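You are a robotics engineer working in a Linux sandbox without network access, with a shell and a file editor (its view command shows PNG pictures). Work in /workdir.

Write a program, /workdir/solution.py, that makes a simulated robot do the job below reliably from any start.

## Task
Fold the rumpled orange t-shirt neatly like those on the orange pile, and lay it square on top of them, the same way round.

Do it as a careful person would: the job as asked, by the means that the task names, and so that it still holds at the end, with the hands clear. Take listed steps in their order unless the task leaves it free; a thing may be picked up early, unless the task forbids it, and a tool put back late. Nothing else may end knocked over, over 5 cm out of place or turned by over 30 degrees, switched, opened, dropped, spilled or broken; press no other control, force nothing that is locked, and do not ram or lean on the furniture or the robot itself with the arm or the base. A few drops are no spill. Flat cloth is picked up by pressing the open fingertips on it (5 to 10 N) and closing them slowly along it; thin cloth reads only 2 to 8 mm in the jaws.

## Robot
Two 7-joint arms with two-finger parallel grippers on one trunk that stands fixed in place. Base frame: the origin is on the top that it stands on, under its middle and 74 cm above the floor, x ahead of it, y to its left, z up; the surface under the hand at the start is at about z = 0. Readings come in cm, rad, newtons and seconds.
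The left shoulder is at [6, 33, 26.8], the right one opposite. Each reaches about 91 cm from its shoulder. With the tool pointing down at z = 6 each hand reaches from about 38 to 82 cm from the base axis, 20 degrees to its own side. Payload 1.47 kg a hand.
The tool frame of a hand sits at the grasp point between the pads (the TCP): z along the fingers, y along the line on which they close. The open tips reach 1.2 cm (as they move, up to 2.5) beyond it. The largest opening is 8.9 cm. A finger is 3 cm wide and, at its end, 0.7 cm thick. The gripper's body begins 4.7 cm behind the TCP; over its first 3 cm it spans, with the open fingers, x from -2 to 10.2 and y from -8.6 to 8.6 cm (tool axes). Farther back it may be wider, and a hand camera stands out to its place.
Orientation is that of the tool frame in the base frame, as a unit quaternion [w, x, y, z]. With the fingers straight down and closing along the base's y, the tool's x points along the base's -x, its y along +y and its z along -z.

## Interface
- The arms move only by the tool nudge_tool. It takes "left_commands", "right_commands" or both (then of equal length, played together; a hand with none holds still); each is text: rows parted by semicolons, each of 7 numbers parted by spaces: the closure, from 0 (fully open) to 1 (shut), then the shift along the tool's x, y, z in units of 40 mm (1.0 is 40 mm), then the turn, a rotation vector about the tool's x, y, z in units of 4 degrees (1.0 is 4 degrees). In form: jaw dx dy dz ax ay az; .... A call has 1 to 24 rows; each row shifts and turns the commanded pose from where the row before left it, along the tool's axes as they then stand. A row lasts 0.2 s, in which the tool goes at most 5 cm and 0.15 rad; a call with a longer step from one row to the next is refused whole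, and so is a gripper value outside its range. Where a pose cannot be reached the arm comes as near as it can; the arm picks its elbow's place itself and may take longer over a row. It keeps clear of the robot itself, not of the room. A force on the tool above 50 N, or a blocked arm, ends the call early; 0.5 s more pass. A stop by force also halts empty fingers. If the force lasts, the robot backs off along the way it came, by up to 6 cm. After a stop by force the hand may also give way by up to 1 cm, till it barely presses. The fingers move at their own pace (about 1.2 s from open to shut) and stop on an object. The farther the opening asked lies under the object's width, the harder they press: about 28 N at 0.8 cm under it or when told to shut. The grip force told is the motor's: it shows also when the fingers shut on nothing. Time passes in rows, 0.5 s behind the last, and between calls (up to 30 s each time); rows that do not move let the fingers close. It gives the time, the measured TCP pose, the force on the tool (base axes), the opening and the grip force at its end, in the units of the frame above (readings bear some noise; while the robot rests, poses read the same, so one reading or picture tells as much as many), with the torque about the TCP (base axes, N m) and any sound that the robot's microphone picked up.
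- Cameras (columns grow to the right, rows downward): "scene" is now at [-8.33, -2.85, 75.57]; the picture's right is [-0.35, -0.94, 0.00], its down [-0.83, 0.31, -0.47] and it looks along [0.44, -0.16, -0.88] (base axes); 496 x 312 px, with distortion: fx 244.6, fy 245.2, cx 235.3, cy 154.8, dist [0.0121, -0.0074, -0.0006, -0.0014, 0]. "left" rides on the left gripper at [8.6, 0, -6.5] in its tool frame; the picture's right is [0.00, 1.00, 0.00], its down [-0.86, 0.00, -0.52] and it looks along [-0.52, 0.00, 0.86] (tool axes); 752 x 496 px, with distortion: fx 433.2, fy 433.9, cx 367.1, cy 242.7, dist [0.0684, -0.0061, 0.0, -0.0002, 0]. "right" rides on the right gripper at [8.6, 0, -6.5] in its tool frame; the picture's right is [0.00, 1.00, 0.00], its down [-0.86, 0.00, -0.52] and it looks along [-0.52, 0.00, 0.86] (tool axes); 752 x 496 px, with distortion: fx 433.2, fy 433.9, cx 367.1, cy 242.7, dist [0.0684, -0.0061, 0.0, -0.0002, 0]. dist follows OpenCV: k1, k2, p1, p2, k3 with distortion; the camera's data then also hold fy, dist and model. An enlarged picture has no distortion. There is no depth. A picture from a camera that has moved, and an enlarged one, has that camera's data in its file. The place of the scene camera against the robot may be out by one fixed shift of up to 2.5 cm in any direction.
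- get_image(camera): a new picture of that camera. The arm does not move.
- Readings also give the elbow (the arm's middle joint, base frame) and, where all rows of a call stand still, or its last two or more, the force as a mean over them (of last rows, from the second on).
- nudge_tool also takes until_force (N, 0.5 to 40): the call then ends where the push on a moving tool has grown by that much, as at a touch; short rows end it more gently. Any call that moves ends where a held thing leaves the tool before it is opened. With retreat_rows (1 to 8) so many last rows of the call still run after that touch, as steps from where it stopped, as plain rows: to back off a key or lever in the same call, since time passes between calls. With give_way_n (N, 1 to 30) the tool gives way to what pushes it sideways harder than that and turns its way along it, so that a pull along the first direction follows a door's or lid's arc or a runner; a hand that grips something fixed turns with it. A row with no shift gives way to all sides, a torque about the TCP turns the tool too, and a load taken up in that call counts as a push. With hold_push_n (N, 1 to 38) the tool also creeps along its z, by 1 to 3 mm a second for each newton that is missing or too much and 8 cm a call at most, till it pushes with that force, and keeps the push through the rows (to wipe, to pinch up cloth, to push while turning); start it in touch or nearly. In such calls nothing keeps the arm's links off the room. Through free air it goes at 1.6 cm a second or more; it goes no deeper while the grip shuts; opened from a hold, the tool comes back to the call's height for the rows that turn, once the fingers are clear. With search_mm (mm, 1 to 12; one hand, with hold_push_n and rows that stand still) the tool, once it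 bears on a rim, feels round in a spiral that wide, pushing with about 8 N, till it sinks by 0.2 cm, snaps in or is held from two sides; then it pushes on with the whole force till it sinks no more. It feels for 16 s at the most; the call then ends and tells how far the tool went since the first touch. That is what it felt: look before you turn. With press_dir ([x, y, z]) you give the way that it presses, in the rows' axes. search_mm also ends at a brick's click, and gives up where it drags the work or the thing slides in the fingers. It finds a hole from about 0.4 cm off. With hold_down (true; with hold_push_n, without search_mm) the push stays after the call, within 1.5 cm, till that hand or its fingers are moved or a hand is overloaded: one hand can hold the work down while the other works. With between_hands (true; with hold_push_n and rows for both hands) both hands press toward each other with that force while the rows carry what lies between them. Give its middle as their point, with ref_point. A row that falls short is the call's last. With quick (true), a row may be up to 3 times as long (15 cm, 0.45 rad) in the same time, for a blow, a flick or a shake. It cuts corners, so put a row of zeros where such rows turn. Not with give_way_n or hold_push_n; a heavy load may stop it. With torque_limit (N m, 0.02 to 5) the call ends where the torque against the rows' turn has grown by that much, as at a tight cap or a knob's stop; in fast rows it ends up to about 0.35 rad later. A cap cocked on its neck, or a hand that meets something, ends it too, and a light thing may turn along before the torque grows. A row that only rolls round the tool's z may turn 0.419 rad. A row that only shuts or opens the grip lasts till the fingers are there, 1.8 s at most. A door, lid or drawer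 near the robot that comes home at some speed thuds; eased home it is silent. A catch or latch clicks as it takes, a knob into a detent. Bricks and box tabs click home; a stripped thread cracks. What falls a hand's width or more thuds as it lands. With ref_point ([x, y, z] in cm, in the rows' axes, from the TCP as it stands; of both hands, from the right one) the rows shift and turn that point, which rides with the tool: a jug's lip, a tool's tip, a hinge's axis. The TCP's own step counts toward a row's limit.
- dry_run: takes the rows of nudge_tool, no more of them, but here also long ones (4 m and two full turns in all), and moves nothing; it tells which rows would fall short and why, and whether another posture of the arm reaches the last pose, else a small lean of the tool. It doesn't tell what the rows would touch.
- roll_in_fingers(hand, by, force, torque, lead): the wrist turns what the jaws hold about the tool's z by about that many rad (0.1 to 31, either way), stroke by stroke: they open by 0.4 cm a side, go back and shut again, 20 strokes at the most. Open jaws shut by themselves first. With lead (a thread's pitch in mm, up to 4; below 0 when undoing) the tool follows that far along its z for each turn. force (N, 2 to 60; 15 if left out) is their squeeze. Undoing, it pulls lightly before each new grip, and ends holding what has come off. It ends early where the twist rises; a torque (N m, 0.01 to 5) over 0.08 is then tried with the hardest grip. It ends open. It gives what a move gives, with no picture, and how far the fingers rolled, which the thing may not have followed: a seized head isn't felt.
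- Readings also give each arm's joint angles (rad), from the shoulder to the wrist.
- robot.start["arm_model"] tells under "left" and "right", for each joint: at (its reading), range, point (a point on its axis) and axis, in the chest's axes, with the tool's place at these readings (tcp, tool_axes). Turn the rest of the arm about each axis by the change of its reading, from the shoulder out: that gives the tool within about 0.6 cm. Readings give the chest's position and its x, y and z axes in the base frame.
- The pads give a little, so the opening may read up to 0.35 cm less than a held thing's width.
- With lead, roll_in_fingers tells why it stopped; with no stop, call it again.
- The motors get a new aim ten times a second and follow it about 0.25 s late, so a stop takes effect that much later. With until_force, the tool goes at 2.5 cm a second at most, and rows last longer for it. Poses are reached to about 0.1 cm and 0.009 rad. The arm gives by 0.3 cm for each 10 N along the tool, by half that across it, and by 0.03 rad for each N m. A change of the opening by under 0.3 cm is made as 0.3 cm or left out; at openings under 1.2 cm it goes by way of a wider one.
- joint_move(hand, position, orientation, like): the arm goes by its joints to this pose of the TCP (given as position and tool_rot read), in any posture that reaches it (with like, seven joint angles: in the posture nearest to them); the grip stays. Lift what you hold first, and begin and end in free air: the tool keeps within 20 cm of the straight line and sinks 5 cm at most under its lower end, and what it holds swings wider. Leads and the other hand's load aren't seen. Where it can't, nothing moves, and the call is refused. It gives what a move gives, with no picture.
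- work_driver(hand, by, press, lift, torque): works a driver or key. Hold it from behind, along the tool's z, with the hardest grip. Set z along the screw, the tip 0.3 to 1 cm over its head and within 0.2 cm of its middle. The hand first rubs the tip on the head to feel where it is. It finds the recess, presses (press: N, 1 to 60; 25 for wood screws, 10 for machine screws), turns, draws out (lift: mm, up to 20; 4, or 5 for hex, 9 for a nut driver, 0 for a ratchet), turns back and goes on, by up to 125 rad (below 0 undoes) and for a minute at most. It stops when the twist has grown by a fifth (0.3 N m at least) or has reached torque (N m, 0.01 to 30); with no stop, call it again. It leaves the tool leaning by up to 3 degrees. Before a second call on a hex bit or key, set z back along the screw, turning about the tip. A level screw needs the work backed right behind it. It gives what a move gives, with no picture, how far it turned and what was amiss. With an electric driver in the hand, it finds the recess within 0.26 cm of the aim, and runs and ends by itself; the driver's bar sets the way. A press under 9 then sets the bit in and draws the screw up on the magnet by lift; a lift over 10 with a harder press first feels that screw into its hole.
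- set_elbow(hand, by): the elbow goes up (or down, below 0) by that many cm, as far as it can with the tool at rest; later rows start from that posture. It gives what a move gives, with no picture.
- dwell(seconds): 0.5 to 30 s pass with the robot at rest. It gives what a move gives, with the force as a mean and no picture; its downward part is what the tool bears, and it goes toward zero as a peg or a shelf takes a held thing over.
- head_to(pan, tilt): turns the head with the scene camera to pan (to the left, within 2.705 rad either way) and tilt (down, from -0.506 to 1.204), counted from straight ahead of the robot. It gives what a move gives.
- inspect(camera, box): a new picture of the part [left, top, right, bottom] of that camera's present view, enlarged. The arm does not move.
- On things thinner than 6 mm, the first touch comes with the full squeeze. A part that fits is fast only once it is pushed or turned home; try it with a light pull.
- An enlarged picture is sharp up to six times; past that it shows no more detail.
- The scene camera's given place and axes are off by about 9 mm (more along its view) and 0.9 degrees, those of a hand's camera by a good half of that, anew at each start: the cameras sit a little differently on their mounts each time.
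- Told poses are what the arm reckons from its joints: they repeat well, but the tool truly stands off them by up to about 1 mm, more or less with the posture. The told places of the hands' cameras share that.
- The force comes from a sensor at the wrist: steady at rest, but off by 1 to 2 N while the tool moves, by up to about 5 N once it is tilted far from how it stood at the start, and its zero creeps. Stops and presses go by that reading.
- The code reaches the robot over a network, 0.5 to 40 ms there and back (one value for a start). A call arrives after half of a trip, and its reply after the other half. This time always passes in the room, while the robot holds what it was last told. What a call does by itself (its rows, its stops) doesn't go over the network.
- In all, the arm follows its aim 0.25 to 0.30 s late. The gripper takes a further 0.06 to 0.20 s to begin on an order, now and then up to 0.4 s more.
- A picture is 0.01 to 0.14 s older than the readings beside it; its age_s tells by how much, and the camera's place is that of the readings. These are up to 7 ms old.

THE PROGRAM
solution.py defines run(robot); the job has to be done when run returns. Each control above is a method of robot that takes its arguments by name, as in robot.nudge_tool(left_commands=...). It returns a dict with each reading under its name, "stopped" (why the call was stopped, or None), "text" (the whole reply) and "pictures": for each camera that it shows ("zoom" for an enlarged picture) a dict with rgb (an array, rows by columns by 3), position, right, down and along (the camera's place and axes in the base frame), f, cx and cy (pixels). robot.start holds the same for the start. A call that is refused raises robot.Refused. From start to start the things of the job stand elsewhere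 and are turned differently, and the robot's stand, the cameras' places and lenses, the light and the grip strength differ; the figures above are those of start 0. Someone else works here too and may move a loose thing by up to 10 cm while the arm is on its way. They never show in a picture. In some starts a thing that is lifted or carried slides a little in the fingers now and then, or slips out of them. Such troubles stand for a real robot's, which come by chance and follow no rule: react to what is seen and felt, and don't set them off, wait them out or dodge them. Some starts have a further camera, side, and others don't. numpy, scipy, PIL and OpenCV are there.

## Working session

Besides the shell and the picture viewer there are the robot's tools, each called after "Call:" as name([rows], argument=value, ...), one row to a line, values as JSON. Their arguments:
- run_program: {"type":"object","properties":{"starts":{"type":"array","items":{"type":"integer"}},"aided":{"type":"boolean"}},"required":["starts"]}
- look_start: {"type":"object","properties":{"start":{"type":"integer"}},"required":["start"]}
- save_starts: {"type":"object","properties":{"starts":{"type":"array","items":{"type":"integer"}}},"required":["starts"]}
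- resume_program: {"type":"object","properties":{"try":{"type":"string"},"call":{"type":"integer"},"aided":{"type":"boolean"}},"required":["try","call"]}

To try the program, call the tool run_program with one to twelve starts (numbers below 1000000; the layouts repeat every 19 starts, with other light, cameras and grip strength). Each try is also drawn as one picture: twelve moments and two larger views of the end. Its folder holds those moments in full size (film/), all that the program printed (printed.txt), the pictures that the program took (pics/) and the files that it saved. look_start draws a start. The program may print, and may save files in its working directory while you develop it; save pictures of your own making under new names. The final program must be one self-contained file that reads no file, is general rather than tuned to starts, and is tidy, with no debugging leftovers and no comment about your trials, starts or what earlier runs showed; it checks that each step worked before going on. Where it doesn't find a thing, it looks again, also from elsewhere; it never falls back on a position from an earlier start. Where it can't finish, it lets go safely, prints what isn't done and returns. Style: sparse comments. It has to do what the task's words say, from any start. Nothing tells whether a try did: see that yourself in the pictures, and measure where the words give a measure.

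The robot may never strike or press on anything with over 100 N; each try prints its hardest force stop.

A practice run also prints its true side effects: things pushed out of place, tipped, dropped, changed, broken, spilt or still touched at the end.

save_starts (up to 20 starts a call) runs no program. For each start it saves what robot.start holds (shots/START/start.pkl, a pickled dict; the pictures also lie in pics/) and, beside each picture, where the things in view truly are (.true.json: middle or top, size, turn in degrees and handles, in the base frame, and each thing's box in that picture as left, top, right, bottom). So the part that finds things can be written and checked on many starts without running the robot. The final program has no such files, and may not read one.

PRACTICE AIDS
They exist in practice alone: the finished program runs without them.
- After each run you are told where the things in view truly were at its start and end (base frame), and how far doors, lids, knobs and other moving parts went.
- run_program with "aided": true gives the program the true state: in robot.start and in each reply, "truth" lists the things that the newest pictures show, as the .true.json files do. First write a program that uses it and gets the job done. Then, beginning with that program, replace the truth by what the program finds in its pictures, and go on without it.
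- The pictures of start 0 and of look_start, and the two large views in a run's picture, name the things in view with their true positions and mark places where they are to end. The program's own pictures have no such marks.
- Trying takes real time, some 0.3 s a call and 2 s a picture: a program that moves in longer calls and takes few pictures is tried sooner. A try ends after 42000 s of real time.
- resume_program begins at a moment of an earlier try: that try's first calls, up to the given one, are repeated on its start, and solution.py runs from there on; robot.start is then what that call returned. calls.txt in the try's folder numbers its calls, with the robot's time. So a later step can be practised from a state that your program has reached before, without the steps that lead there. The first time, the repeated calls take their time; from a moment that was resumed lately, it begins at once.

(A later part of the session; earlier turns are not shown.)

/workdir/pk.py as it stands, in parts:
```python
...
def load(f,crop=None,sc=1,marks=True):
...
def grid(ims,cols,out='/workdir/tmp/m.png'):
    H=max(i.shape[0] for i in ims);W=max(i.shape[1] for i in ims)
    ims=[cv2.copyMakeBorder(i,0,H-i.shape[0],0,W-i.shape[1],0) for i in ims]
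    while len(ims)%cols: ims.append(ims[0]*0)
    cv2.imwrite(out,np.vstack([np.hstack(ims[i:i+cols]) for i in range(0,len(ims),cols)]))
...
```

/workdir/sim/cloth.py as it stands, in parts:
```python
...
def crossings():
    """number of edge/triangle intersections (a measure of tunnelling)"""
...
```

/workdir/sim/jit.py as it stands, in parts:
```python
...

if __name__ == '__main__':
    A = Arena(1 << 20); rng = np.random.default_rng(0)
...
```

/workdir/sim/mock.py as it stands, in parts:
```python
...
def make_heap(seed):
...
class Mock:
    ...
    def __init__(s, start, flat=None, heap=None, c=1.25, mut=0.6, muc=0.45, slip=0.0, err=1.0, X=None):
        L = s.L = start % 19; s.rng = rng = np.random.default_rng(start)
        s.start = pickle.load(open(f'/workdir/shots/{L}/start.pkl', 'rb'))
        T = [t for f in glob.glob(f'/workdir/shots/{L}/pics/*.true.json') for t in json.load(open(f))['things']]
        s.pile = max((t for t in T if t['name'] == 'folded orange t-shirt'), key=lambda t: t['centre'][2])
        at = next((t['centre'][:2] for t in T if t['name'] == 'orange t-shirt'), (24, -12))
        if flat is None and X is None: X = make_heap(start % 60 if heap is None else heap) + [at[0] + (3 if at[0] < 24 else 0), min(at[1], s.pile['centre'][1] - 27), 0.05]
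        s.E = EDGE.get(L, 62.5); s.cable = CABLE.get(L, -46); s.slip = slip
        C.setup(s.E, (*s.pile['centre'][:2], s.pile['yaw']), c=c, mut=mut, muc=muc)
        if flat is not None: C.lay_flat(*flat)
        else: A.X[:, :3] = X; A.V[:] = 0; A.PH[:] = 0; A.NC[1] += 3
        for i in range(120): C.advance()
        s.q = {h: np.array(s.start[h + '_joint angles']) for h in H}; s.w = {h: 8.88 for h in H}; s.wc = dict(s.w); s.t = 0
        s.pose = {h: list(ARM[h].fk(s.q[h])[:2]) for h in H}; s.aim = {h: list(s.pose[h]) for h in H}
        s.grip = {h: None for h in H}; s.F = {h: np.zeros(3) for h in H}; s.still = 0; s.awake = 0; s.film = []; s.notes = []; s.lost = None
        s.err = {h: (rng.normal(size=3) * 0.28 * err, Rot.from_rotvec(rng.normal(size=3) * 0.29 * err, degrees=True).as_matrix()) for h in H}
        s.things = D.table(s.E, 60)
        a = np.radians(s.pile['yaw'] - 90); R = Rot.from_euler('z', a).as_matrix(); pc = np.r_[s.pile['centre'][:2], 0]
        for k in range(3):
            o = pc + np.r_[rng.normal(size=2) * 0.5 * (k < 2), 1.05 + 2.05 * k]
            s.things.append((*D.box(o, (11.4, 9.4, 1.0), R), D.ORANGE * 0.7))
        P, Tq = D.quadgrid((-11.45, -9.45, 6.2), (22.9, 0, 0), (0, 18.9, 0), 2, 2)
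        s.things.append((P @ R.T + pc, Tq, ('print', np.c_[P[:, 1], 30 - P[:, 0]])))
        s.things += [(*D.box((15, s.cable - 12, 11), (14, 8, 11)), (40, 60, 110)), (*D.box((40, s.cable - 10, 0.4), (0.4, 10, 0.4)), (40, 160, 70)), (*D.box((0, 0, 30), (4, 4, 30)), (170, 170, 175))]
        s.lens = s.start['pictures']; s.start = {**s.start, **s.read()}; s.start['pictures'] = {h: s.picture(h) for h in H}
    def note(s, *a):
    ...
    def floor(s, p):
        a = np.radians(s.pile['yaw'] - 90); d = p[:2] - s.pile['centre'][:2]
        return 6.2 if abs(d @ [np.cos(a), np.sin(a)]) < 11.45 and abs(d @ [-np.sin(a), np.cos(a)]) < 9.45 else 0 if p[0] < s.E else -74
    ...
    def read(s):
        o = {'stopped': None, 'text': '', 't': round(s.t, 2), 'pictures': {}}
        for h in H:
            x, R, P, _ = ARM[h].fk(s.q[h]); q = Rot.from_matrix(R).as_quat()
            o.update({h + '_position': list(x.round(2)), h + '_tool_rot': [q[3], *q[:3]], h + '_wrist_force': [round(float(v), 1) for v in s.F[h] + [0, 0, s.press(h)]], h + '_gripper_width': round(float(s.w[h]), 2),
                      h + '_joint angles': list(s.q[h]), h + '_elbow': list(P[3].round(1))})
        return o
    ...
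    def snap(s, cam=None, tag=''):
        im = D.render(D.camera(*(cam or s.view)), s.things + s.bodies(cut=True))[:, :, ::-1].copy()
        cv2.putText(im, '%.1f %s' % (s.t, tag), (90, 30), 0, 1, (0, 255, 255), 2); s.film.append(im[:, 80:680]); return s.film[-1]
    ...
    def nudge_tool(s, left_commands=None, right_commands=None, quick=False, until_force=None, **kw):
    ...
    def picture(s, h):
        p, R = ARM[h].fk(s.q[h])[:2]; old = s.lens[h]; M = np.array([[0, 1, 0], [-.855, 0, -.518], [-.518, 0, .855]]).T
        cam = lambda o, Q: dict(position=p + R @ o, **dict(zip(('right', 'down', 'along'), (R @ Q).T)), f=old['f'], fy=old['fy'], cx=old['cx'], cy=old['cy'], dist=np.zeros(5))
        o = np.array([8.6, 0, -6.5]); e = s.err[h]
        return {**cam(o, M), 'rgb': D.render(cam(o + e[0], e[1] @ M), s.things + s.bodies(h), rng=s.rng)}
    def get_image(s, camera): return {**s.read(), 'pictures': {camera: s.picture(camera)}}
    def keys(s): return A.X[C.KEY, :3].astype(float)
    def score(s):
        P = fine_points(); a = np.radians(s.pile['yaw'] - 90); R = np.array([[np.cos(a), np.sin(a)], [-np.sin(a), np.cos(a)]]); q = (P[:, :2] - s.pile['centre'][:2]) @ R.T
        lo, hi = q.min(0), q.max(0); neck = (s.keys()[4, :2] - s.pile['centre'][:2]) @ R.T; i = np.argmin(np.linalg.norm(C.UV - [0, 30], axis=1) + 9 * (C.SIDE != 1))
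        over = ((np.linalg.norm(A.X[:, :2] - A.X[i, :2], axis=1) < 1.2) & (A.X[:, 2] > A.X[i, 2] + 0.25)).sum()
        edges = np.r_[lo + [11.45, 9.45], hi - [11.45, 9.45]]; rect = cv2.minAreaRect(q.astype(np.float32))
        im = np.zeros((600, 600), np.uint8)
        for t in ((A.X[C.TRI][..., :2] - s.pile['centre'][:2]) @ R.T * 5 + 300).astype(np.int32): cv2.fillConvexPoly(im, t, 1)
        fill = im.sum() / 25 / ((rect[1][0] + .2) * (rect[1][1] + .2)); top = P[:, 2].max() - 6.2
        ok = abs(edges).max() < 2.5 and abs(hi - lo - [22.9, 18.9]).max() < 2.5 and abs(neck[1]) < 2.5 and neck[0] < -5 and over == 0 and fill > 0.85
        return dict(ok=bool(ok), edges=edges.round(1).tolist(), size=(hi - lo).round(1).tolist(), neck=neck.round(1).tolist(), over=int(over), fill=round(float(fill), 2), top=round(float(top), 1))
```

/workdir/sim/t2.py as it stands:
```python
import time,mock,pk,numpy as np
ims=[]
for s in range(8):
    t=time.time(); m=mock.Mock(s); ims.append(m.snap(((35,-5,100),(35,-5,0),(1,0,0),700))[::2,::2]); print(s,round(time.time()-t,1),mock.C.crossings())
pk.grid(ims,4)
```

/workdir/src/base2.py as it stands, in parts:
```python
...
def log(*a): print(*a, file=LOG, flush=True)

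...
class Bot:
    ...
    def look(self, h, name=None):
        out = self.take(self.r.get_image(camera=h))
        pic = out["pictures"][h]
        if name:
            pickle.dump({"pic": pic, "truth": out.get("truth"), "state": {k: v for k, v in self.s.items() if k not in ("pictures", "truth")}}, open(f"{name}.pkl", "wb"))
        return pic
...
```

View /workdir/tmp/m.png

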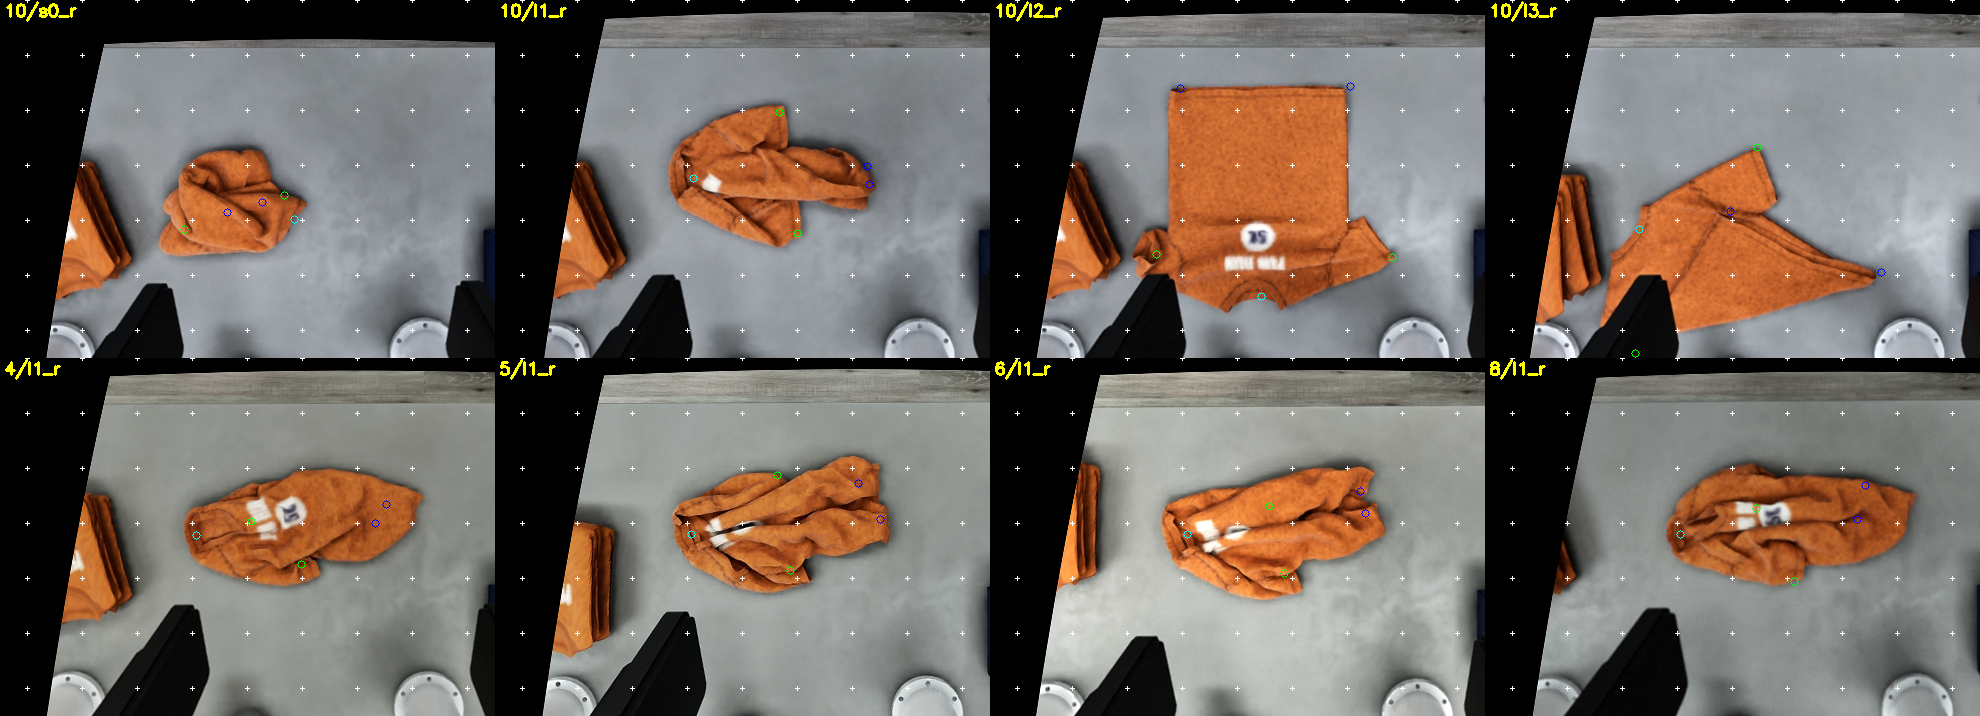

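```bash
cd /workdir/sim; python3 - <<'E'
s=open('mock.py').read()
s=s.replace("s.start = {**s.start, **s.read()};","s.lens = s.start['pictures']; s.start = {**s.start, **s.read()};").replace("old = s.start['pictures'][h];","old = s.lens[h];")
open('mock.py','w').write(s)
E
python3 t2.py; (nohup python3 -c "
import mock
for s in range(8,60): mock.make_heap(s)" >/dev/null 2>&1 &)
```

```text
0 0.6 11
1 7.9 375
2 4.1 91
3 4.4 83
4 9.3 155
5 9.5 203
6 4.5 39
7 7.8 183
```

View /workdir/tmp/m.png

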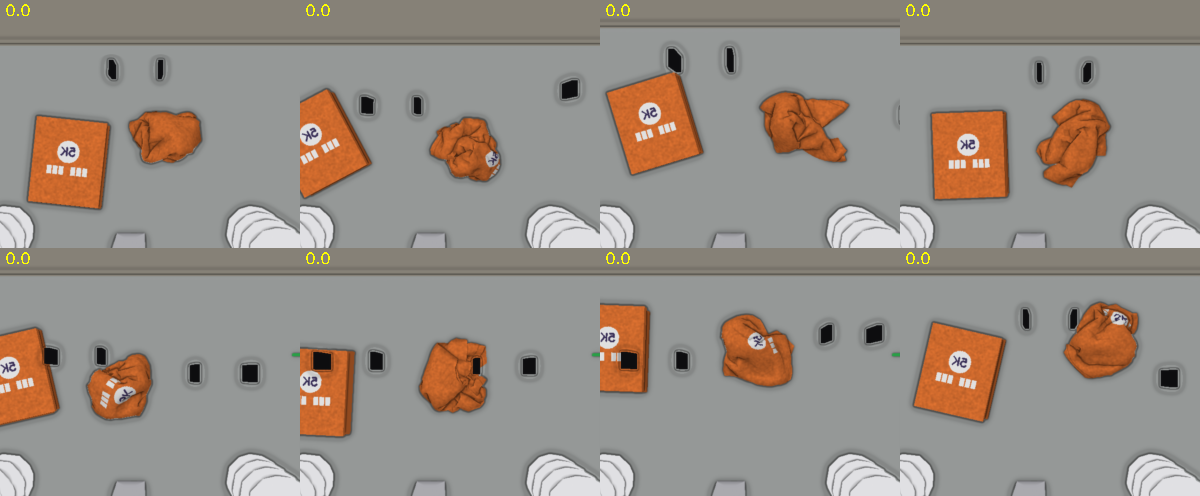

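```bash
cd /workdir; python3 - <<'E'
import pickle,glob,numpy as np
np.set_printoptions(precision=2,suppress=True,linewidth=200)
for s in (10,4,6):
  for n in ('s0_r','l1_r','l2_held_left','l2_r','l3_held_left','l3_r'):
    try: d=pickle.load(open(f'runs/008_start{s}/{n}.pkl','rb'))['state']
    except Exception as e: continue
    print(s,n,np.array(d['left_joint angles']),d['left_elbow'],'|',np.array(d['right_joint angles']),d['right_elbow'])
m=pickle.load(open('shots/1/start.pkl','rb'))
print(m['arm_model']['left']['range'])
import cv2,pk
pk.grid([cv2.resize(pickle.load(open(f'shots/{s}/start.pkl','rb'))['pictures']['scene']['rgb'][:,:,::-1],(300,190)) for s in range(12)],4)
print([list(pickle.load(open(f'shots/{s}/start.pkl','rb'))['pictures']) for s in range(19)])
E
```

```text
10 s0_r [ 0.19 -0.58 -0.11  2.06  0.1   1.48 -0.43] [-5.42, 35.82, 54.21] | [ 0.64 -0.41 -0.03  1.85 -0.2   1.44  0.61] [0.59, -37.2, 55.81]
10 l1_r [ 0.23 -0.45 -0.02  1.9   0.18  1.41 -0.31] [-1.8, 34.91, 55.49] | [ 0.79 -0.32 -0.26  1.64 -0.24  1.53  0.5 ] [4.0, -37.02, 56.21]
10 l2_held_left [ 0.33 -0.04  0.23  1.34  0.01  1.84 -1.02] [9.31, 30.7, 56.3] | [ 1.11 -0.44 -0.77  1.55 -0.31  1.9  -1.28] [5.19, -42.59, 55.01]
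10 l2_r [ 0.74 -0.49 -0.35  1.9  -0.04  1.39 -0.12] [0.2, 40.71, 54.9] | [ 1.86  0.82 -2.32  1.58  0.75  1.79 -0.24] [4.2, -13.6, 49.3]
10 l3_held_left [ 0.81 -0.11 -0.29  1.42 -0.03  1.84 -1.06] [8.3, 32.81, 56.5] | [ 1.3   0.76 -2.29  1.5   0.64  2.09  0.78] [14.41, -17.08, 50.49]
10 l3_r [ 1.38 -0.71 -0.68  1.88 -0.41  1.48  0.19] [6.09, 49.31, 51.71] | [ 2.21  0.61 -2.33  1.62  0.47  1.62 -0.04] [0.9, -19.71, 52.89]
4 s0_r [ 0.19 -0.58 -0.11  2.06  0.1   1.47 -0.43] [-5.39, 35.78, 54.2] | [ 0.42 -0.41  0.12  1.85 -0.11  1.43  0.55] [-0.6, -35.28, 55.69]
4 l1_r [ 0.23 -0.46 -0.01  1.91  0.17  1.4  -0.31] [-2.01, 34.9, 55.43] | [ 0.54 -0.3  -0.07  1.64 -0.16  1.52  0.45] [2.99, -35.21, 56.31]
4 l2_held_left [ 0.46  0.15  0.31  1.14 -0.04  1.85 -0.83] [13.61, 27.51, 55.09] | [ 0.19 -0.25  0.01  1.57  0.    1.83  1.77] [3.8, -33.4, 56.49]
4 l2_r [ 0.83 -0.52 -0.4   1.9  -0.08  1.39 -0.08] [0.6, 41.89, 54.7] | [ 0.49 -0.3  -0.04  1.64 -0.14  1.52  0.43] [2.91, -34.9, 56.41]
4 l3_held_left [ 0.87  0.14 -0.18  1.15  0.03  1.85 -0.89] [12.62, 26.71, 55.1] | [ 0.06 -0.25  0.1   1.56  0.04  1.83  1.73] [3.91, -32.61, 56.51]
4 l3_r [ 1.39 -0.73 -0.68  1.9  -0.43  1.48  0.2 ] [6.2, 49.8, 51.42] | [ 0.41 -0.29  0.03  1.64 -0.12  1.52  0.42] [2.79, -34.2, 56.41]
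6 s0_r [ 0.35 -0.6  -0.21  2.07  0.03  1.46 -0.36] [-5.19, 38.29, 53.91] | [ 0.85 -0.42 -0.18  1.85 -0.27  1.46  0.67] [2.0, -39.0, 55.68]
6 l1_r [ 0.4  -0.45 -0.13  1.9   0.11  1.4  -0.25] [-1.19, 36.8, 55.4] | [ 0.96 -0.33 -0.37  1.63 -0.29  1.56  0.56] [4.79, -38.02, 56.1]
6 l2_held_left [ 0.64  0.15  0.13  1.11 -0.02  1.86 -0.84] [13.3, 26.71, 55.0] | [ 0.67 -0.21 -0.34  1.51 -0.09  1.85  1.88] [6.09, -35.11, 56.51]
6 l2_r [ 0.8  -0.5  -0.39  1.9  -0.07  1.39 -0.1 ] [0.51, 41.49, 54.79] | [ 1.03 -0.34 -0.43  1.64 -0.32  1.56  0.58] [5.1, -38.69, 55.99]
6 l3_held_left [ 0.82 -0.02 -0.23  1.31 -0.    1.85 -0.98] [10.01, 30.39, 56.19] | [ 0.53 -0.29 -0.39  1.56 -0.12  1.85  1.69] [3.79, -36.6, 56.29]
6 l3_r [ 1.43 -0.73 -0.7   1.88 -0.45  1.5   0.22] [7.09, 49.81, 51.31] | [ 0.9  -0.32 -0.34  1.63 -0.27  1.55  0.54] [4.5, -37.7, 56.2]
[[-3.05433, 3.05433], [-2.02458, 2.05949], [-3.05433, 3.05433], [-0.05236, 3.15905], [-3.05433, 3.05433], [-1.65806, 3.10669], [-3.05433, 3.05433]]
[['scene', 'right', 'left'], ['scene', 'right', 'left', 'side'], ['scene', 'right', 'left'], ['scene', 'right', 'left', 'side'], ['scene', 'right', 'left', 'side'], ['scene', 'right', 'left', 'side'], ['scene', 'right', 'left', 'side'], ['scene', 'right', 'left'], ['scene', 'right', 'left', 'side'], ['scene', 'right', 'left', 'side'], ['scene', 'right', 'left', 'side'], ['scene', 'right', 'left', 'side'], ['scene', 'right', 'left', 'side'], ['scene', 'right', 'left', 'side'], ['scene', 'right', 'left', 'side'], ['scene', 'right', 'left', 'side'], ['scene', 'right', 'left', 'side'], ['scene', 'right', 'left', 'side'], ['scene', 'right', 'left', 'side']]
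```

View /workdir/tmp/m.png

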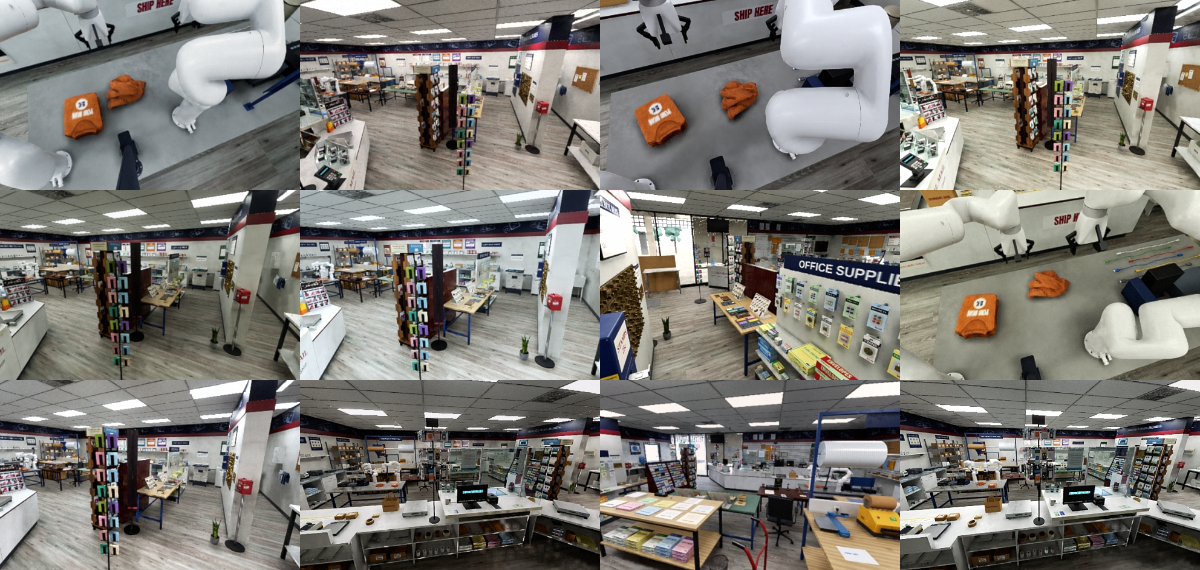

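```bash
cd /workdir; cat > src/a_motion.py <<'E'
"""Spread a rumpled t-shirt, fold it like those on the pile and lay it on them. Lengths in cm, angles in degrees."""
import cv2
import numpy as np
from scipy.optimize import least_squares
from scipy.spatial.transform import Rotation as Rot

HANDS = ("left", "right")
OTHER = {"left": "right", "right": "left"}
SIGN = {"left": 1, "right": -1}
BASE = {"left": np.array([6.0, 33.0]), "right": np.array([6.0, -33.0])}
DOWN = np.diag([-1.0, 1.0, -1.0])
SPAN = 8.88
TIP = 2.43
LEANS = np.arange(-60, 80, 0.25)


class Setback(Exception):
    """A step did not work; the job goes on from a fresh look."""


def unit(v):
    v = np.asarray(v, float)
    return v / (np.linalg.norm(v) + 1e-9)


def heading(v):
    return float(np.degrees(np.arctan2(v[1], v[0])))


def way(angle):
    return np.array([np.cos(np.radians(angle)), np.sin(np.radians(angle))])


def across(v):
    return np.array([-v[1], v[0]])


def wrap(angle):
    return (angle + 180) % 360 - 180


def dist(a, b):
    return float(np.hypot(a[0] - b[0], a[1] - b[1]))


def pose(xy, z, yaw, lean=(0, 0), gap=SPAN):
    """Place of the shut fingertips, yaw (180: camera ahead), lean of the fingers toward x and y, opening."""
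    return np.array([xy[0], xy[1], z, yaw, lean[0], lean[1], gap], float)


def change(p, xy=None, z=None, yaw=None, lean=None, gap=None):
    p = p.copy()
    for part, value in ((slice(0, 2), xy), (2, z), (3, yaw), (slice(4, 6), lean), (6, gap)):
        if value is not None:
            p[part] = value
    return p


def leaning(lean):
    return Rot.from_rotvec([lean[1], -lean[0], 0], degrees=True)


def axes(p):
    return (leaning(p[4:6]) * Rot.from_euler("z", p[3], degrees=True)).as_matrix() @ DOWN


def yaw_for(hand, xy, closing, prefer=180):
    """The yaw that closes the jaws along a line, nearest to `prefer` counted from the arm's own direction."""
    mid = heading(np.asarray(xy) - BASE[hand]) + prefer
    return mid + (heading(closing) - mid) % 180 - 90


def in_reach(hand, p):
    """The pose with its lean changed as little as the arm's reach demands."""
    out = unit(p[:2] - BASE[hand])
    s, c = np.sin(np.radians(LEANS)), np.cos(np.radians(LEANS))
    far, high = dist(p, BASE[hand]) - 29.3 * s - 7.6 * c, p[2] + 29.3 * c - 7.6 * s - 26.8
    miss = np.maximum(np.hypot(far, high) - 62.0, 0) + np.maximum(15.8 - far, 0)
    want = p[4:6] @ out
    best = LEANS[np.argmin(miss * 100 + np.abs(LEANS - want))]
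    return change(p, lean=p[4:6] + out * (best - want))


def resting(p, height):
    """The pose lowered till its lower fingertip is at this height."""
    R = axes(p)
    back = TIP - np.interp(p[6], [0, 2.7, 4.5, 6.5, SPAN], [2.43, 2.5, 2.36, 2.0, 1.22])
    return change(p, z=height + back * R[2, 2] + abs(R[2, 1]) * (p[6] / 2 + 0.6) + abs(R[2, 0]))


class Arms:
    def __init__(self, robot):
        self.robot = robot
        self.state = dict(robot.start)
        self.at = {h: self.measured(h, SPAN if self.width(h) > 2.2 else 0) for h in HANDS}

    def __getitem__(self, hand):
        return self.at[hand]

    def width(self, hand):
        return self.state[hand + "_gripper_width"]

    def force(self, hand):
        return np.array(self.state[hand + "_wrist_force"], float)

    def holds(self, hand):
        return self.at[hand][6] == 0 and self.width(hand) > 0.08

    def tool(self, hand):
        w, x, y, z = self.state[hand + "_tool_rot"]
        return np.array(self.state[hand + "_position"], float), Rot.from_quat([x, y, z, w]).as_matrix()

    def measured(self, hand, gap, near=None):
        tcp, R = self.tool(hand)
        tip = tcp + TIP * R[:, 2]
        lean = unit(R[:2, 2]) * np.degrees(np.arccos(np.clip(-R[2, 2], -1, 1)))
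        yaw = heading(-leaning(lean).inv().apply(R[:, 0]))
        if near is None:
            near = heading(tip[:2] - BASE[hand]) + 180 + SIGN[hand] * np.degrees(self.state[hand + "_joint angles"][6])
        return pose(tip, tip[2], near + wrap(yaw - near), lean, gap)

    def rows(self, hand, poses):
        tcp, R = self.tool(hand)
        rows = []
        for p in poses:
            S = axes(p)
            goal = p[:3] - TIP * S[:, 2]
            row = np.clip(1 - p[6] / SPAN, 0, 1), *(R.T @ (goal - tcp) / 4), *(Rot.from_matrix(R.T @ S).as_rotvec(degrees=True) / 4)
            rows.append(" ".join("%.4f" % v for v in row))
            tcp, R = goal, S
        return "; ".join(rows)

    def plan(self, goals, step, turn):
        """One pose a row, from where the hands are through their goals, leg by leg together."""
        now = {h: self.at[h] for h in goals}
        paths = {h: [] for h in goals}
        for leg in range(max(map(len, goals.values()))):
            then = {h: in_reach(h, g[min(leg, len(g) - 1)]) for h, g in goals.items()}
            fine, cost = {}, np.zeros(12)
            for h in goals:
                fine[h] = np.array([now[h]] + [in_reach(h, p) for p in np.linspace(now[h], then[h], 13)[1:]])
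                R = Rot.from_matrix([axes(p) for p in fine[h]])
                shifts = np.linalg.norm(np.diff(fine[h][:, :3] - R.apply([0, 0, TIP]), axis=0), axis=1)
                cost = np.max([cost, shifts / step, (R[:-1].inv() * R[1:]).magnitude() / turn], axis=0)
            total = np.r_[0, np.cumsum(cost + 1e-4)]
            marks = np.linspace(0, total[-1], int(np.ceil(total[-1])) + 1)[1:]
            for h in goals:
                paths[h] += list(np.stack([np.interp(marks, total, column) for column in fine[h].T], 1))
            now = then
        return paths

    def go(self, goals, step=4.6, **options):
        """Moves through the poses given for each hand, `step` cm a row. Returns why it was stopped, if it was."""
        goals = {h: g if isinstance(g, list) else [g] for h, g in goals.items()}
        quick = step > 4.8
        if quick:
            options["quick"] = True
        paths = self.plan(goals, step, 0.3 if quick else 0.138)
        while True:
            left = len(next(iter(paths.values())))
            size = -(-left // -(-left // 24))
            commands = {h + "_commands": self.rows(h, path[:size]) for h, path in paths.items()}
            self.state.update(self.robot.nudge_tool(**commands, **options))
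            for h, path in paths.items():
                self.at[h] = self.measured(h, path[size - 1][6], path[size - 1][3])
            if self.state["stopped"] or size == left:
                return self.state["stopped"]
            paths = self.plan({h: path[size:] for h, path in paths.items()}, *((14, 0.43) if quick else (4.95, 0.148)))

    def picture(self, hand):
        self.state.update(self.robot.get_image(camera=hand))
        return self.state["pictures"][hand]
E
cat > sim/x1.py <<'E'
import sys,time,mock,pk,numpy as np
exec(open('/workdir/src/a_motion.py').read())
TOP=((36,-8,110),(36,-8,0),(1,0,0),720)
def pinch(b,spots,floor=0,press=0.05):
    spots={h:in_reach(h,p) for h,p in spots.items()}
    b.go({h:[change(p,z=max(12,min(b[h][2],20))),change(p,z=floor+5)] for h,p in spots.items()},10)
    b.go({h:[resting(p,floor+1.6),resting(p,floor+press+.3),resting(p,floor+press)]+[resting(change(p,gap=g),floor+press) for g in p[6]*np.array([.75,.5,.3,0,0])] for h,p in spots.items()})
def opening(p,slide,gap=3):
    return [change(p,gap=gap),change(p,gap=gap),change(p,xy=p[:2]+slide,z=p[2]+1,gap=gap),change(p,xy=p[:2]+slide,z=p[2]+6,gap=gap)]
def side_lay(m,b,xh,yh,extra=0,hi=1):
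    def at(x,z,dx,dz,lean,y=yh,w=31.7+extra): return {'left':pose([x-dx,y+w],z+dz,90,lean,0),'right':pose([x,y],z,90,lean,0)}
    E=m.E
    up=at(44,42,0,8.7*hi,(0,0),w=31.7+extra+(1-hi)*1.1)
    b.go({h:[change(b[h],z=14),up[h],up[h],up[h]] for h in HANDS},7); m.snap(((-30,-12,45),(44,-12,28),(0,0,1),560))
    legs=[at(E+1,40,0,8.7*hi,(20,0)),at(E+3,5,0,8.7*hi,(20,0)),at(E-6,3,7,3,(15,0)),at(xh+10,2,8.7,0,(0,0)),at(xh,1.2,8.7,0,(-10,0))]
    b.go({h:[l[h] for l in legs] for h in HANDS},6.5)
if __name__=='__main__':
  ims=[]
  for k,(c,extra,hi) in enumerate([(1.25,0,1),(1.25,2.5,1),(1.25,2,0),(1.6,1.5,1)]):
    m=mock.Mock(10,flat=([33,-33],0,1),c=c); b=Arms(m)
    S,H=np.array([33+24.6,-.6]),np.array([33+15.6,-32.6])
    b.go({'left':pose([45,15],30,90),'right':pose([45,-30],30,90)},10)
    pinch(b,{'left':pose(S,0,90,gap=4.5),'right':pose(H,0,90,gap=4.5)})
    print(b.width('left'),b.width('right'))
    side_lay(m,b,18,-31,extra,hi); m.snap(TOP); print(m.t,m.keys().round(1).tolist(),mock.C.crossings())
    ims+=[i[::1,::1] for i in m.film]
  pk.grid([cv2.resize(i,None,fx=.62,fy=.62,interpolation=cv2.INTER_AREA) for i in ims[::2]+ims[1::2]],4)
E
cd sim; time python3 x1.py
```

```text
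   ! t=0.2 BOXES right
0.34 0.34
   ! t=13.6 POST left -1.2
14.099999999999788 [[46.5, -33.4, 0.1], [18.6, -31.2, 1.1], [57.1, -1.3, 0.1], [9.9, 0.5, 1.5], [32.6, 5.6, 0.1]] 0
   ! t=0.2 BOXES right
0.34 0.34
14.099999999999788 [[46.2, -32.4, 0.3], [18.6, -31.0, 1.1], [56.8, -1.1, 0.1], [10.0, 3.0, 1.4], [32.6, 6.2, 0.1]] 0
   ! t=0.2 BOXES right
0.34 0.34
   ! t=13.4 POST left -0.1
13.899999999999793 [[46.3, -32.5, 0.1], [18.6, -31.2, 1.1], [56.9, -1.0, 0.1], [9.9, 2.5, 1.4], [32.6, 6.1, 0.1]] 0
   ! t=0.2 BOXES right
0.34 0.34
   ! t=13.6 POST left -0.4
14.099999999999788 [[46.2, -32.8, 0.1], [18.7, -31.1, 1.1], [57.0, -1.2, 0.1], [9.9, 2.0, 1.4], [32.7, 6.0, 0.1]] 0
real	0m27.872s
user	0m27.382s
sys	0m0.196s
```

View /workdir/tmp/m.png

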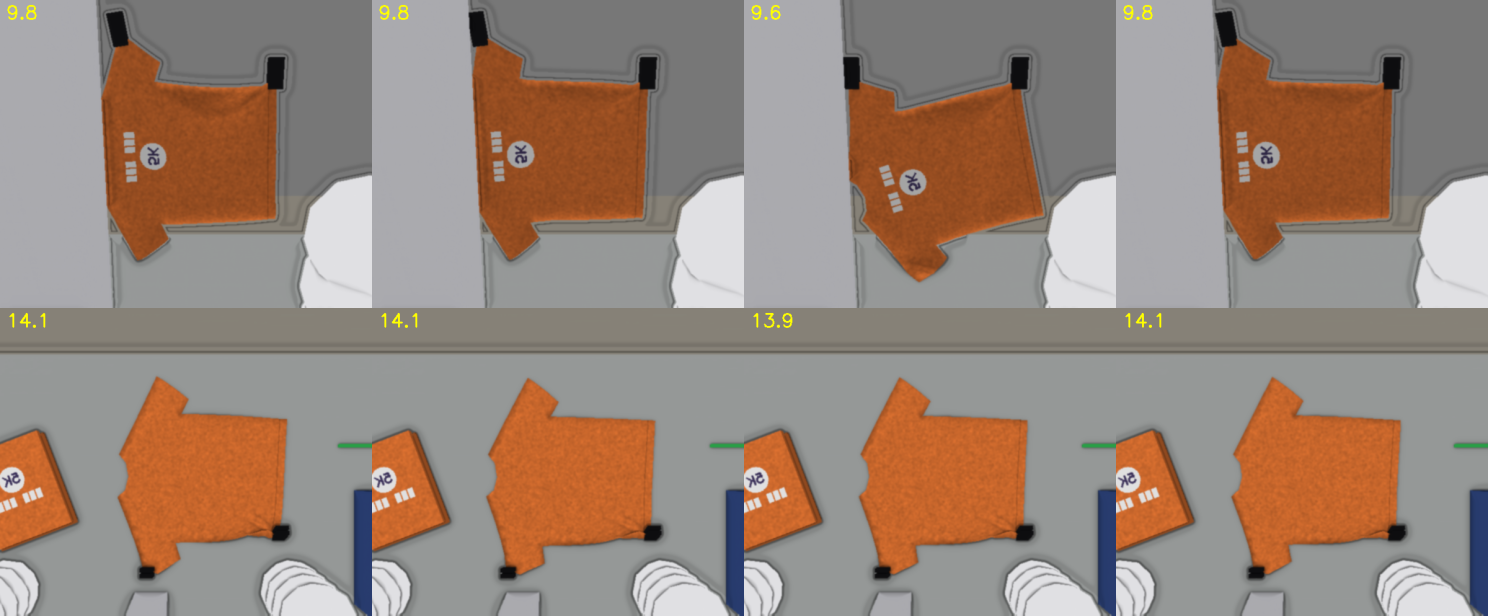

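```bash
cd /workdir; python3 - <<'E'
import pickle,glob,numpy as np,pk,cv2
np.set_printoptions(precision=1,suppress=True,linewidth=200)
for n in 'abcdef':
    d=pickle.load(open(f'runs/005_start14/{n}.pkl','rb')); p=d['pic'] if 'pic' in d else None
    print(n,list(d),p['position'],np.round(p['along'],2),np.round(p['right'],2))
ims=[pk.load(f'runs/005_start{s}/{n}.pkl',sc=0.62,marks=False) for s,n in ((14,'a'),(14,'b'),(14,'c'),(14,'d'),(14,'e'),(14,'f'))]
ims+=[pk.load(f'runs/008_start{s}/{n}.pkl',sc=0.62,marks=False) for s,n in ((4,'s0_l'),(15,'l1_l'),(8,'l1_r'))]
pk.grid(ims,3)
E
```

```text
a ['pic', 'truth'] [33.8 20.  60. ] [ 0. -0. -1.] [-0.  1. -0.]
b ['pic', 'truth'] [ 34.  -21.9  59.9] [ 0. -0. -1.] [-0.  1. -0.]
c ['pic', 'truth'] [31.2 30.3 49.5] [ 0.1  0.  -1. ] [-0.3  0.9 -0. ]
d ['pic', 'truth'] [31.4 -9.7 49.4] [ 0.1  0.  -1. ] [-0.3  0.9  0. ]
e ['pic', 'truth'] [42.   3.7 48.6] [-0.1 -0.1 -1. ] [-0.5  0.9  0. ]
f ['pic', 'truth'] [ 42.1 -33.   48.5] [-0.1 -0.1 -1. ] [-0.5  0.9  0. ]
```

View /workdir/tmp/m.png

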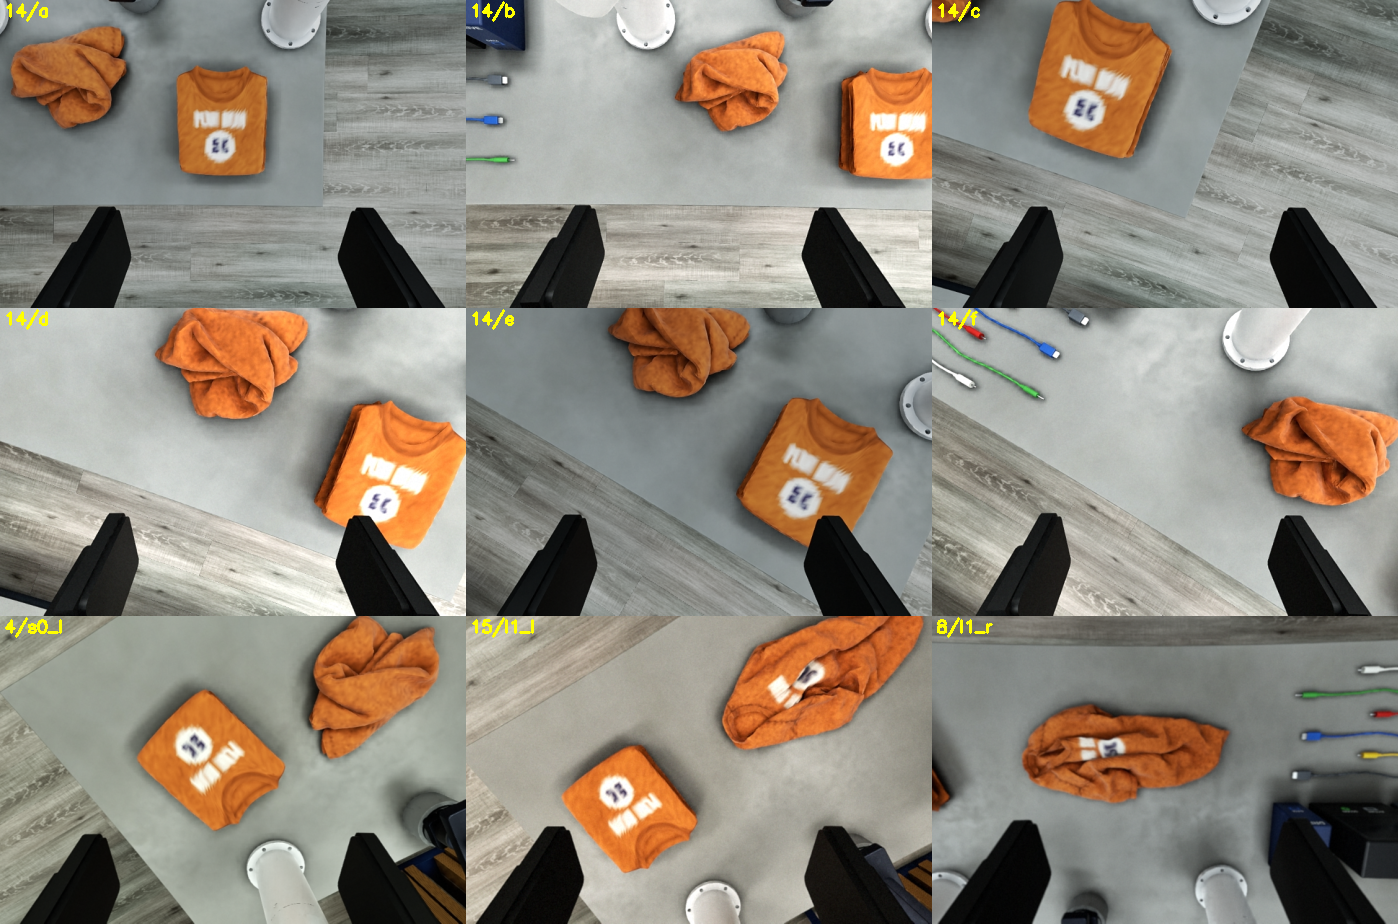

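```bash
cd /workdir; cat > src/b_vision.py <<'E'


CELL = 0.2
CORNER = np.array([-2.0, -66.0])
GRID = CORNER + CELL * np.indices((390, 640)).transpose(1, 2, 0)

# Half of the flat shirt's outline, across and up from the middle of its hem.
HEM, ARMPIT, CUFF, SLEEVE, NECK, NAPE = np.array([(16.1, 0), (16.2, 26), (19.6, 24.3), (25.1, 32.5), (5.3, 41.3), (0, 39.1)])
HALF = np.array([HEM, ARMPIT, CUFF, SLEEVE, NECK, (3.2, 39.7), NAPE])
OUTLINE = np.vstack([HALF, HALF[-2::-1] * [-1, 1]])


class Frame:
    """A place on the table: v runs toward the collar, u to the right of that."""

    def __init__(self, origin, angle):
        self.origin, self.angle = np.array(origin, float), wrap(angle)
        self.up, self.side = way(angle), way(angle - 90)

    def __call__(self, uv):
        return self.origin + np.asarray(uv, float) @ [self.side, self.up]

    def local(self, xy):
        return (np.asarray(xy) - self.origin) @ np.transpose([self.side, self.up])


def project(pic, points):
    q = (points - pic["position"]) @ np.transpose([pic["right"], pic["down"], pic["along"]])
    depth = np.maximum(q[..., 2], 0.5)
    x, y = np.clip(q[..., 0] / depth, -1.5, 1.5), np.clip(q[..., 1] / depth, -1.5, 1.5)
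    k1, k2, p1, p2, k3 = pic.get("dist", np.zeros(5))
    r2 = x * x + y * y
    radial = 1 + r2 * (k1 + r2 * (k2 + r2 * k3))
    u = pic["f"] * (x * radial + 2 * p1 * x * y + p2 * (r2 + 2 * x * x)) + pic["cx"]
    v = pic.get("fy", pic["f"]) * (y * radial + p1 * (r2 + 2 * y * y) + 2 * p2 * x * y) + pic["cy"]
    return np.stack([u, v], -1).astype(np.float32)


def disc(radius):
    return cv2.getStructuringElement(cv2.MORPH_ELLIPSE, (2 * round(radius / CELL) + 1,) * 2)


def grown(mask, radius):
    return (cv2.dilate if radius > 0 else cv2.erode)(mask.astype(np.uint8), disc(abs(radius))) > 0


def filled(polygon):
    cells = np.round((polygon - CORNER)[:, ::-1] / CELL * 16).astype(np.int32)
    return cv2.fillPoly(np.zeros(GRID.shape[:2], np.uint8), [cells], 1, shift=4) > 0


def area(mask):
    return mask.sum() * CELL ** 2


def sample(field, points):
    cells = ((points - CORNER) / CELL).astype(np.float32).reshape(1, -1, 2)
    return cv2.remap(field.astype(np.float32), cells[..., 1], cells[..., 0], cv2.INTER_LINEAR, borderMode=cv2.BORDER_REPLICATE)[0]


def along_outline(polygon, spacing=1.0):
    ends = zip(polygon, np.roll(polygon, -1, 0))
    return np.vstack([np.linspace(a, b, max(1, round(dist(a, b) / spacing)), endpoint=False) for a, b in ends])


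def block(frame, half, top):
    return np.array([[*frame(half * [u, v]), z] for u in (-1, 1) for v in (-1, 1) for z in (0, top)])


class View:
    """A picture redrawn as a map of the level z; `screens` are convex bodies that hide what is behind them."""

    def __init__(self, pic, z=0.5, screens=()):
        self.pic, self.z = pic, z
        pixels = project(pic, np.dstack([GRID, np.full(GRID.shape[:2], z)]))
        clear = np.pad(np.ones(np.subtract(pic["rgb"].shape[:2], 4), np.uint8), 2)
        for body in screens:
            cv2.fillConvexPoly(clear, cv2.convexHull(project(pic, body)).astype(np.int32), 0)
        self.seen = cv2.remap(clear, pixels, None, cv2.INTER_NEAREST) > 0
        rgb = cv2.remap(cv2.GaussianBlur(pic["rgb"].astype(np.float32), (0, 0), 0.7), pixels, None, cv2.INTER_LINEAR) + 1
        plain = self.seen & (np.ptp(rgb, axis=2) < 0.3 * rgb.max(2)) & (rgb.max(2) > 50)
        if plain.any():
            grey = np.median(rgb[plain], axis=0)
            rgb *= grey.mean() / grey
        self.light = rgb.mean(2)
        red, green, blue = rgb.transpose(2, 0, 1)
        orange = self.seen & (red - blue > 0.36 * red + 3) & (red > 1.15 * green) & (green > 0.9 * blue)
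        self.orange = grown(grown(orange, -0.4), 0.4)

    def blobs(self):
        """The patches of orange cloth, print included, largest first."""
        closed = grown(grown(self.orange, 0.4), -0.4).astype(np.uint8)
        rims = sorted(cv2.findContours(closed, cv2.RETR_EXTERNAL, cv2.CHAIN_APPROX_NONE)[0], key=cv2.contourArea, reverse=True)
        return [cv2.fillPoly(np.zeros_like(closed), [rim], 1) > 0 for rim in rims if cv2.contourArea(rim) * CELL ** 2 > 25]

    def print_on(self, blob):
        return grown(blob, -0.6) & self.seen & ~self.orange & (self.light > 0.9 * np.median(self.light[blob]))

    def table_edge(self):
        """How far ahead the smooth top gives way to the floor."""
        light = cv2.GaussianBlur(np.log(self.light), (0, 0), 1, sigmaY=0.8)
        bare = grown(self.seen & ~self.orange, -1.5) & (np.abs(GRID[..., 1] + 5) < 35)
        rough = np.abs(np.gradient(light, axis=0))
        rows = [i for i in range(len(bare)) if GRID[i, 0, 0] > 25 and bare[i].sum() > 80]
        profile = np.array([np.percentile(rough[i, bare[i]], 60) for i in rows])
        ahead = GRID[rows, 0, 0]
        if (ahead < 42).sum() < 20:
            return None
        steps = np.flatnonzero((profile > 2.2 * np.median(profile[ahead < 42]) + 0.001) & (ahead > 42))
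        return float(ahead[steps[0] + np.argmax(profile[steps[0]:steps[0] + 4])]) if len(steps) else None


def rectangle(blob):
    """The middle and heading of the long axis, the size, and how well the patch fills it."""
    middle, size, angle = cv2.minAreaRect(GRID[blob].astype(np.float32))
    frame = Frame(middle, angle if size[0] > size[1] else angle + 90)
    return frame, np.sort(size), area(blob) / np.prod(np.add(size, CELL))


def collar_first(view, blob, frame, size):
    """The frame turned toward the end of a folded shirt that shows the collar's seams."""
    seams = np.hypot(*np.gradient(cv2.GaussianBlur(np.log(view.light), (0, 0), 0.8)))
    u, v = frame.local(GRID).transpose(2, 0, 1)
    cloth = grown(blob, -1.0) & ~grown(view.print_on(blob), 1.0) & (np.abs(u) < 0.3 * size[0])
    ends = [np.mean(seams[cloth & (sign * v > 0.25 * size[1])]) for sign in (1, -1)]
    return Frame(frame.origin, frame.angle + 180 * (ends[1] > ends[0])), max(ends) / min(ends)


def tip_of(points, direction):
    """The end of the cloth in a direction, and the way in which that corner points."""
    reach = points @ direction
    end = points[reach > reach.max() - 0.35].mean(0)
    near = points[np.linalg.norm(points - end, axis=1) < 4.5]
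    return end, unit(end - near.mean(0))


def fit_outline(cloth, known, polygon, guesses):
    """The frame that lays a polygon best on the cloth's rim, and how far outside the rim each of its points lies."""
    inside = cv2.distanceTransform((cloth | ~known).astype(np.uint8), cv2.DIST_L2, 5)
    outside = cv2.distanceTransform((~cloth).astype(np.uint8), cv2.DIST_L2, 5)
    field = (outside - inside + np.where(cloth, 0.5, -0.5)) * CELL
    rim, sure = along_outline(polygon), grown(known, -0.6)

    def misses(x, frame=None):
        points = (frame or Frame(x[:2], x[2]))(rim)
        return sample(field, points) * (sample(sure, points) > 0.5)

    def overlap(frame):
        shape = filled(frame(polygon)) & known
        return (shape & cloth).sum() / max((shape | cloth & known).sum(), 1)

    fits = [least_squares(misses, [*g.origin, g.angle], loss="soft_l1", f_scale=0.4, x_scale=[1, 1, 3], max_nfev=30,
                          jac=lambda x: np.transpose([(misses(x + d) - misses(x - d)) / (2 * d.max()) for d in np.diag([0.2, 0.2, 0.6])])).x
            for g in sorted(guesses, key=overlap, reverse=True)[:3]]
    best = max((Frame(x[:2], x[2]) for x in fits), key=overlap)
    return best, overlap(best), rim, misses(None, best)
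E
cat > tmp/v1.py <<'E'
import sys; sys.path.insert(0,'/workdir')
exec(open('/workdir/src/a_motion.py').read()); exec(open('/workdir/src/b_vision.py').read())
import pickle,glob,pk,time,re
np.set_printoptions(precision=1,suppress=True,linewidth=200)
EDGE = {14: 47.5, 12: 52.5, 18: 52.5, 0: 57.5, 1: 57.5, 3: 57.5, 9: 57.5, 16: 57.5}
def fingers(pic):
    M=np.array([[0,1,0],[-.855,0,-.518],[-.518,0,.855]]); R=np.array([pic['right'],pic['down'],pic['along']]).T@M; p=pic['position']-R@[8.6,0,-6.5]
    return [p+np.array([[x,s*y,z] for x in(-1.8,1.8) for y,z in((4.1,1.6),(5.6,1.6),(4.1,-4),(7,-4))])@R.T for s in(1,-1)]
if __name__=='__main__':
  for d in sorted(glob.glob('/workdir/runs/005*')+glob.glob('/workdir/runs/008*')):
    s=int(d.split('start')[1]); out=[]
    for f in sorted(glob.glob(d+'/[a-f].pkl')+glob.glob(d+'/*_[lr].pkl')):
        pic=pickle.load(open(f,'rb'))['pic']; e=View(pic,0,fingers(pic)).table_edge(); out.append(None if e is None else round(e-EDGE.get(s,62.5),1))
    print(s,out)
    for f in sorted(glob.glob(d+'/[ac].pkl')+glob.glob(d+'/[sl][01]_l.pkl')):
        D=pickle.load(open(f,'rb')); pic=D['pic']; v=View(pic,6.0,fingers(pic))
        t=max((t for t in D['truth'] if t['name'].startswith('folded')),key=lambda t:t['centre'][2])
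        o=[]
        for b in v.blobs()[:2]:
            F,size,fill=rectangle(b)
            if dist(F.origin,t['centre'])>5: o.append(('other',round(fill,2))); continue
            F,r=collar_first(v,b,F,size); o.append((F.origin-t['centre'][:2],round(wrap(F.angle-90-t['yaw']),1),size,round(fill,2),round(r,1),round(area(v.print_on(b)))))
        print('    ',f.split('/')[-1],*o)
E
python3 tmp/v1.py 2>&1 | sed 's/np.float64//g; s/np.float32//g; s/array//g'
```

```text
1 [-1.1, -0.7, None, -0.7, -0.9, None]
Traceback (most recent call last):
  File "/workdir/tmp/v1.py", line 17, in <module>
    t=max((t for t in D['truth'] if t['name'].startswith('folded')),key=lambda t:t['centre'][2])
ValueError: max() iterable argument is empty
```

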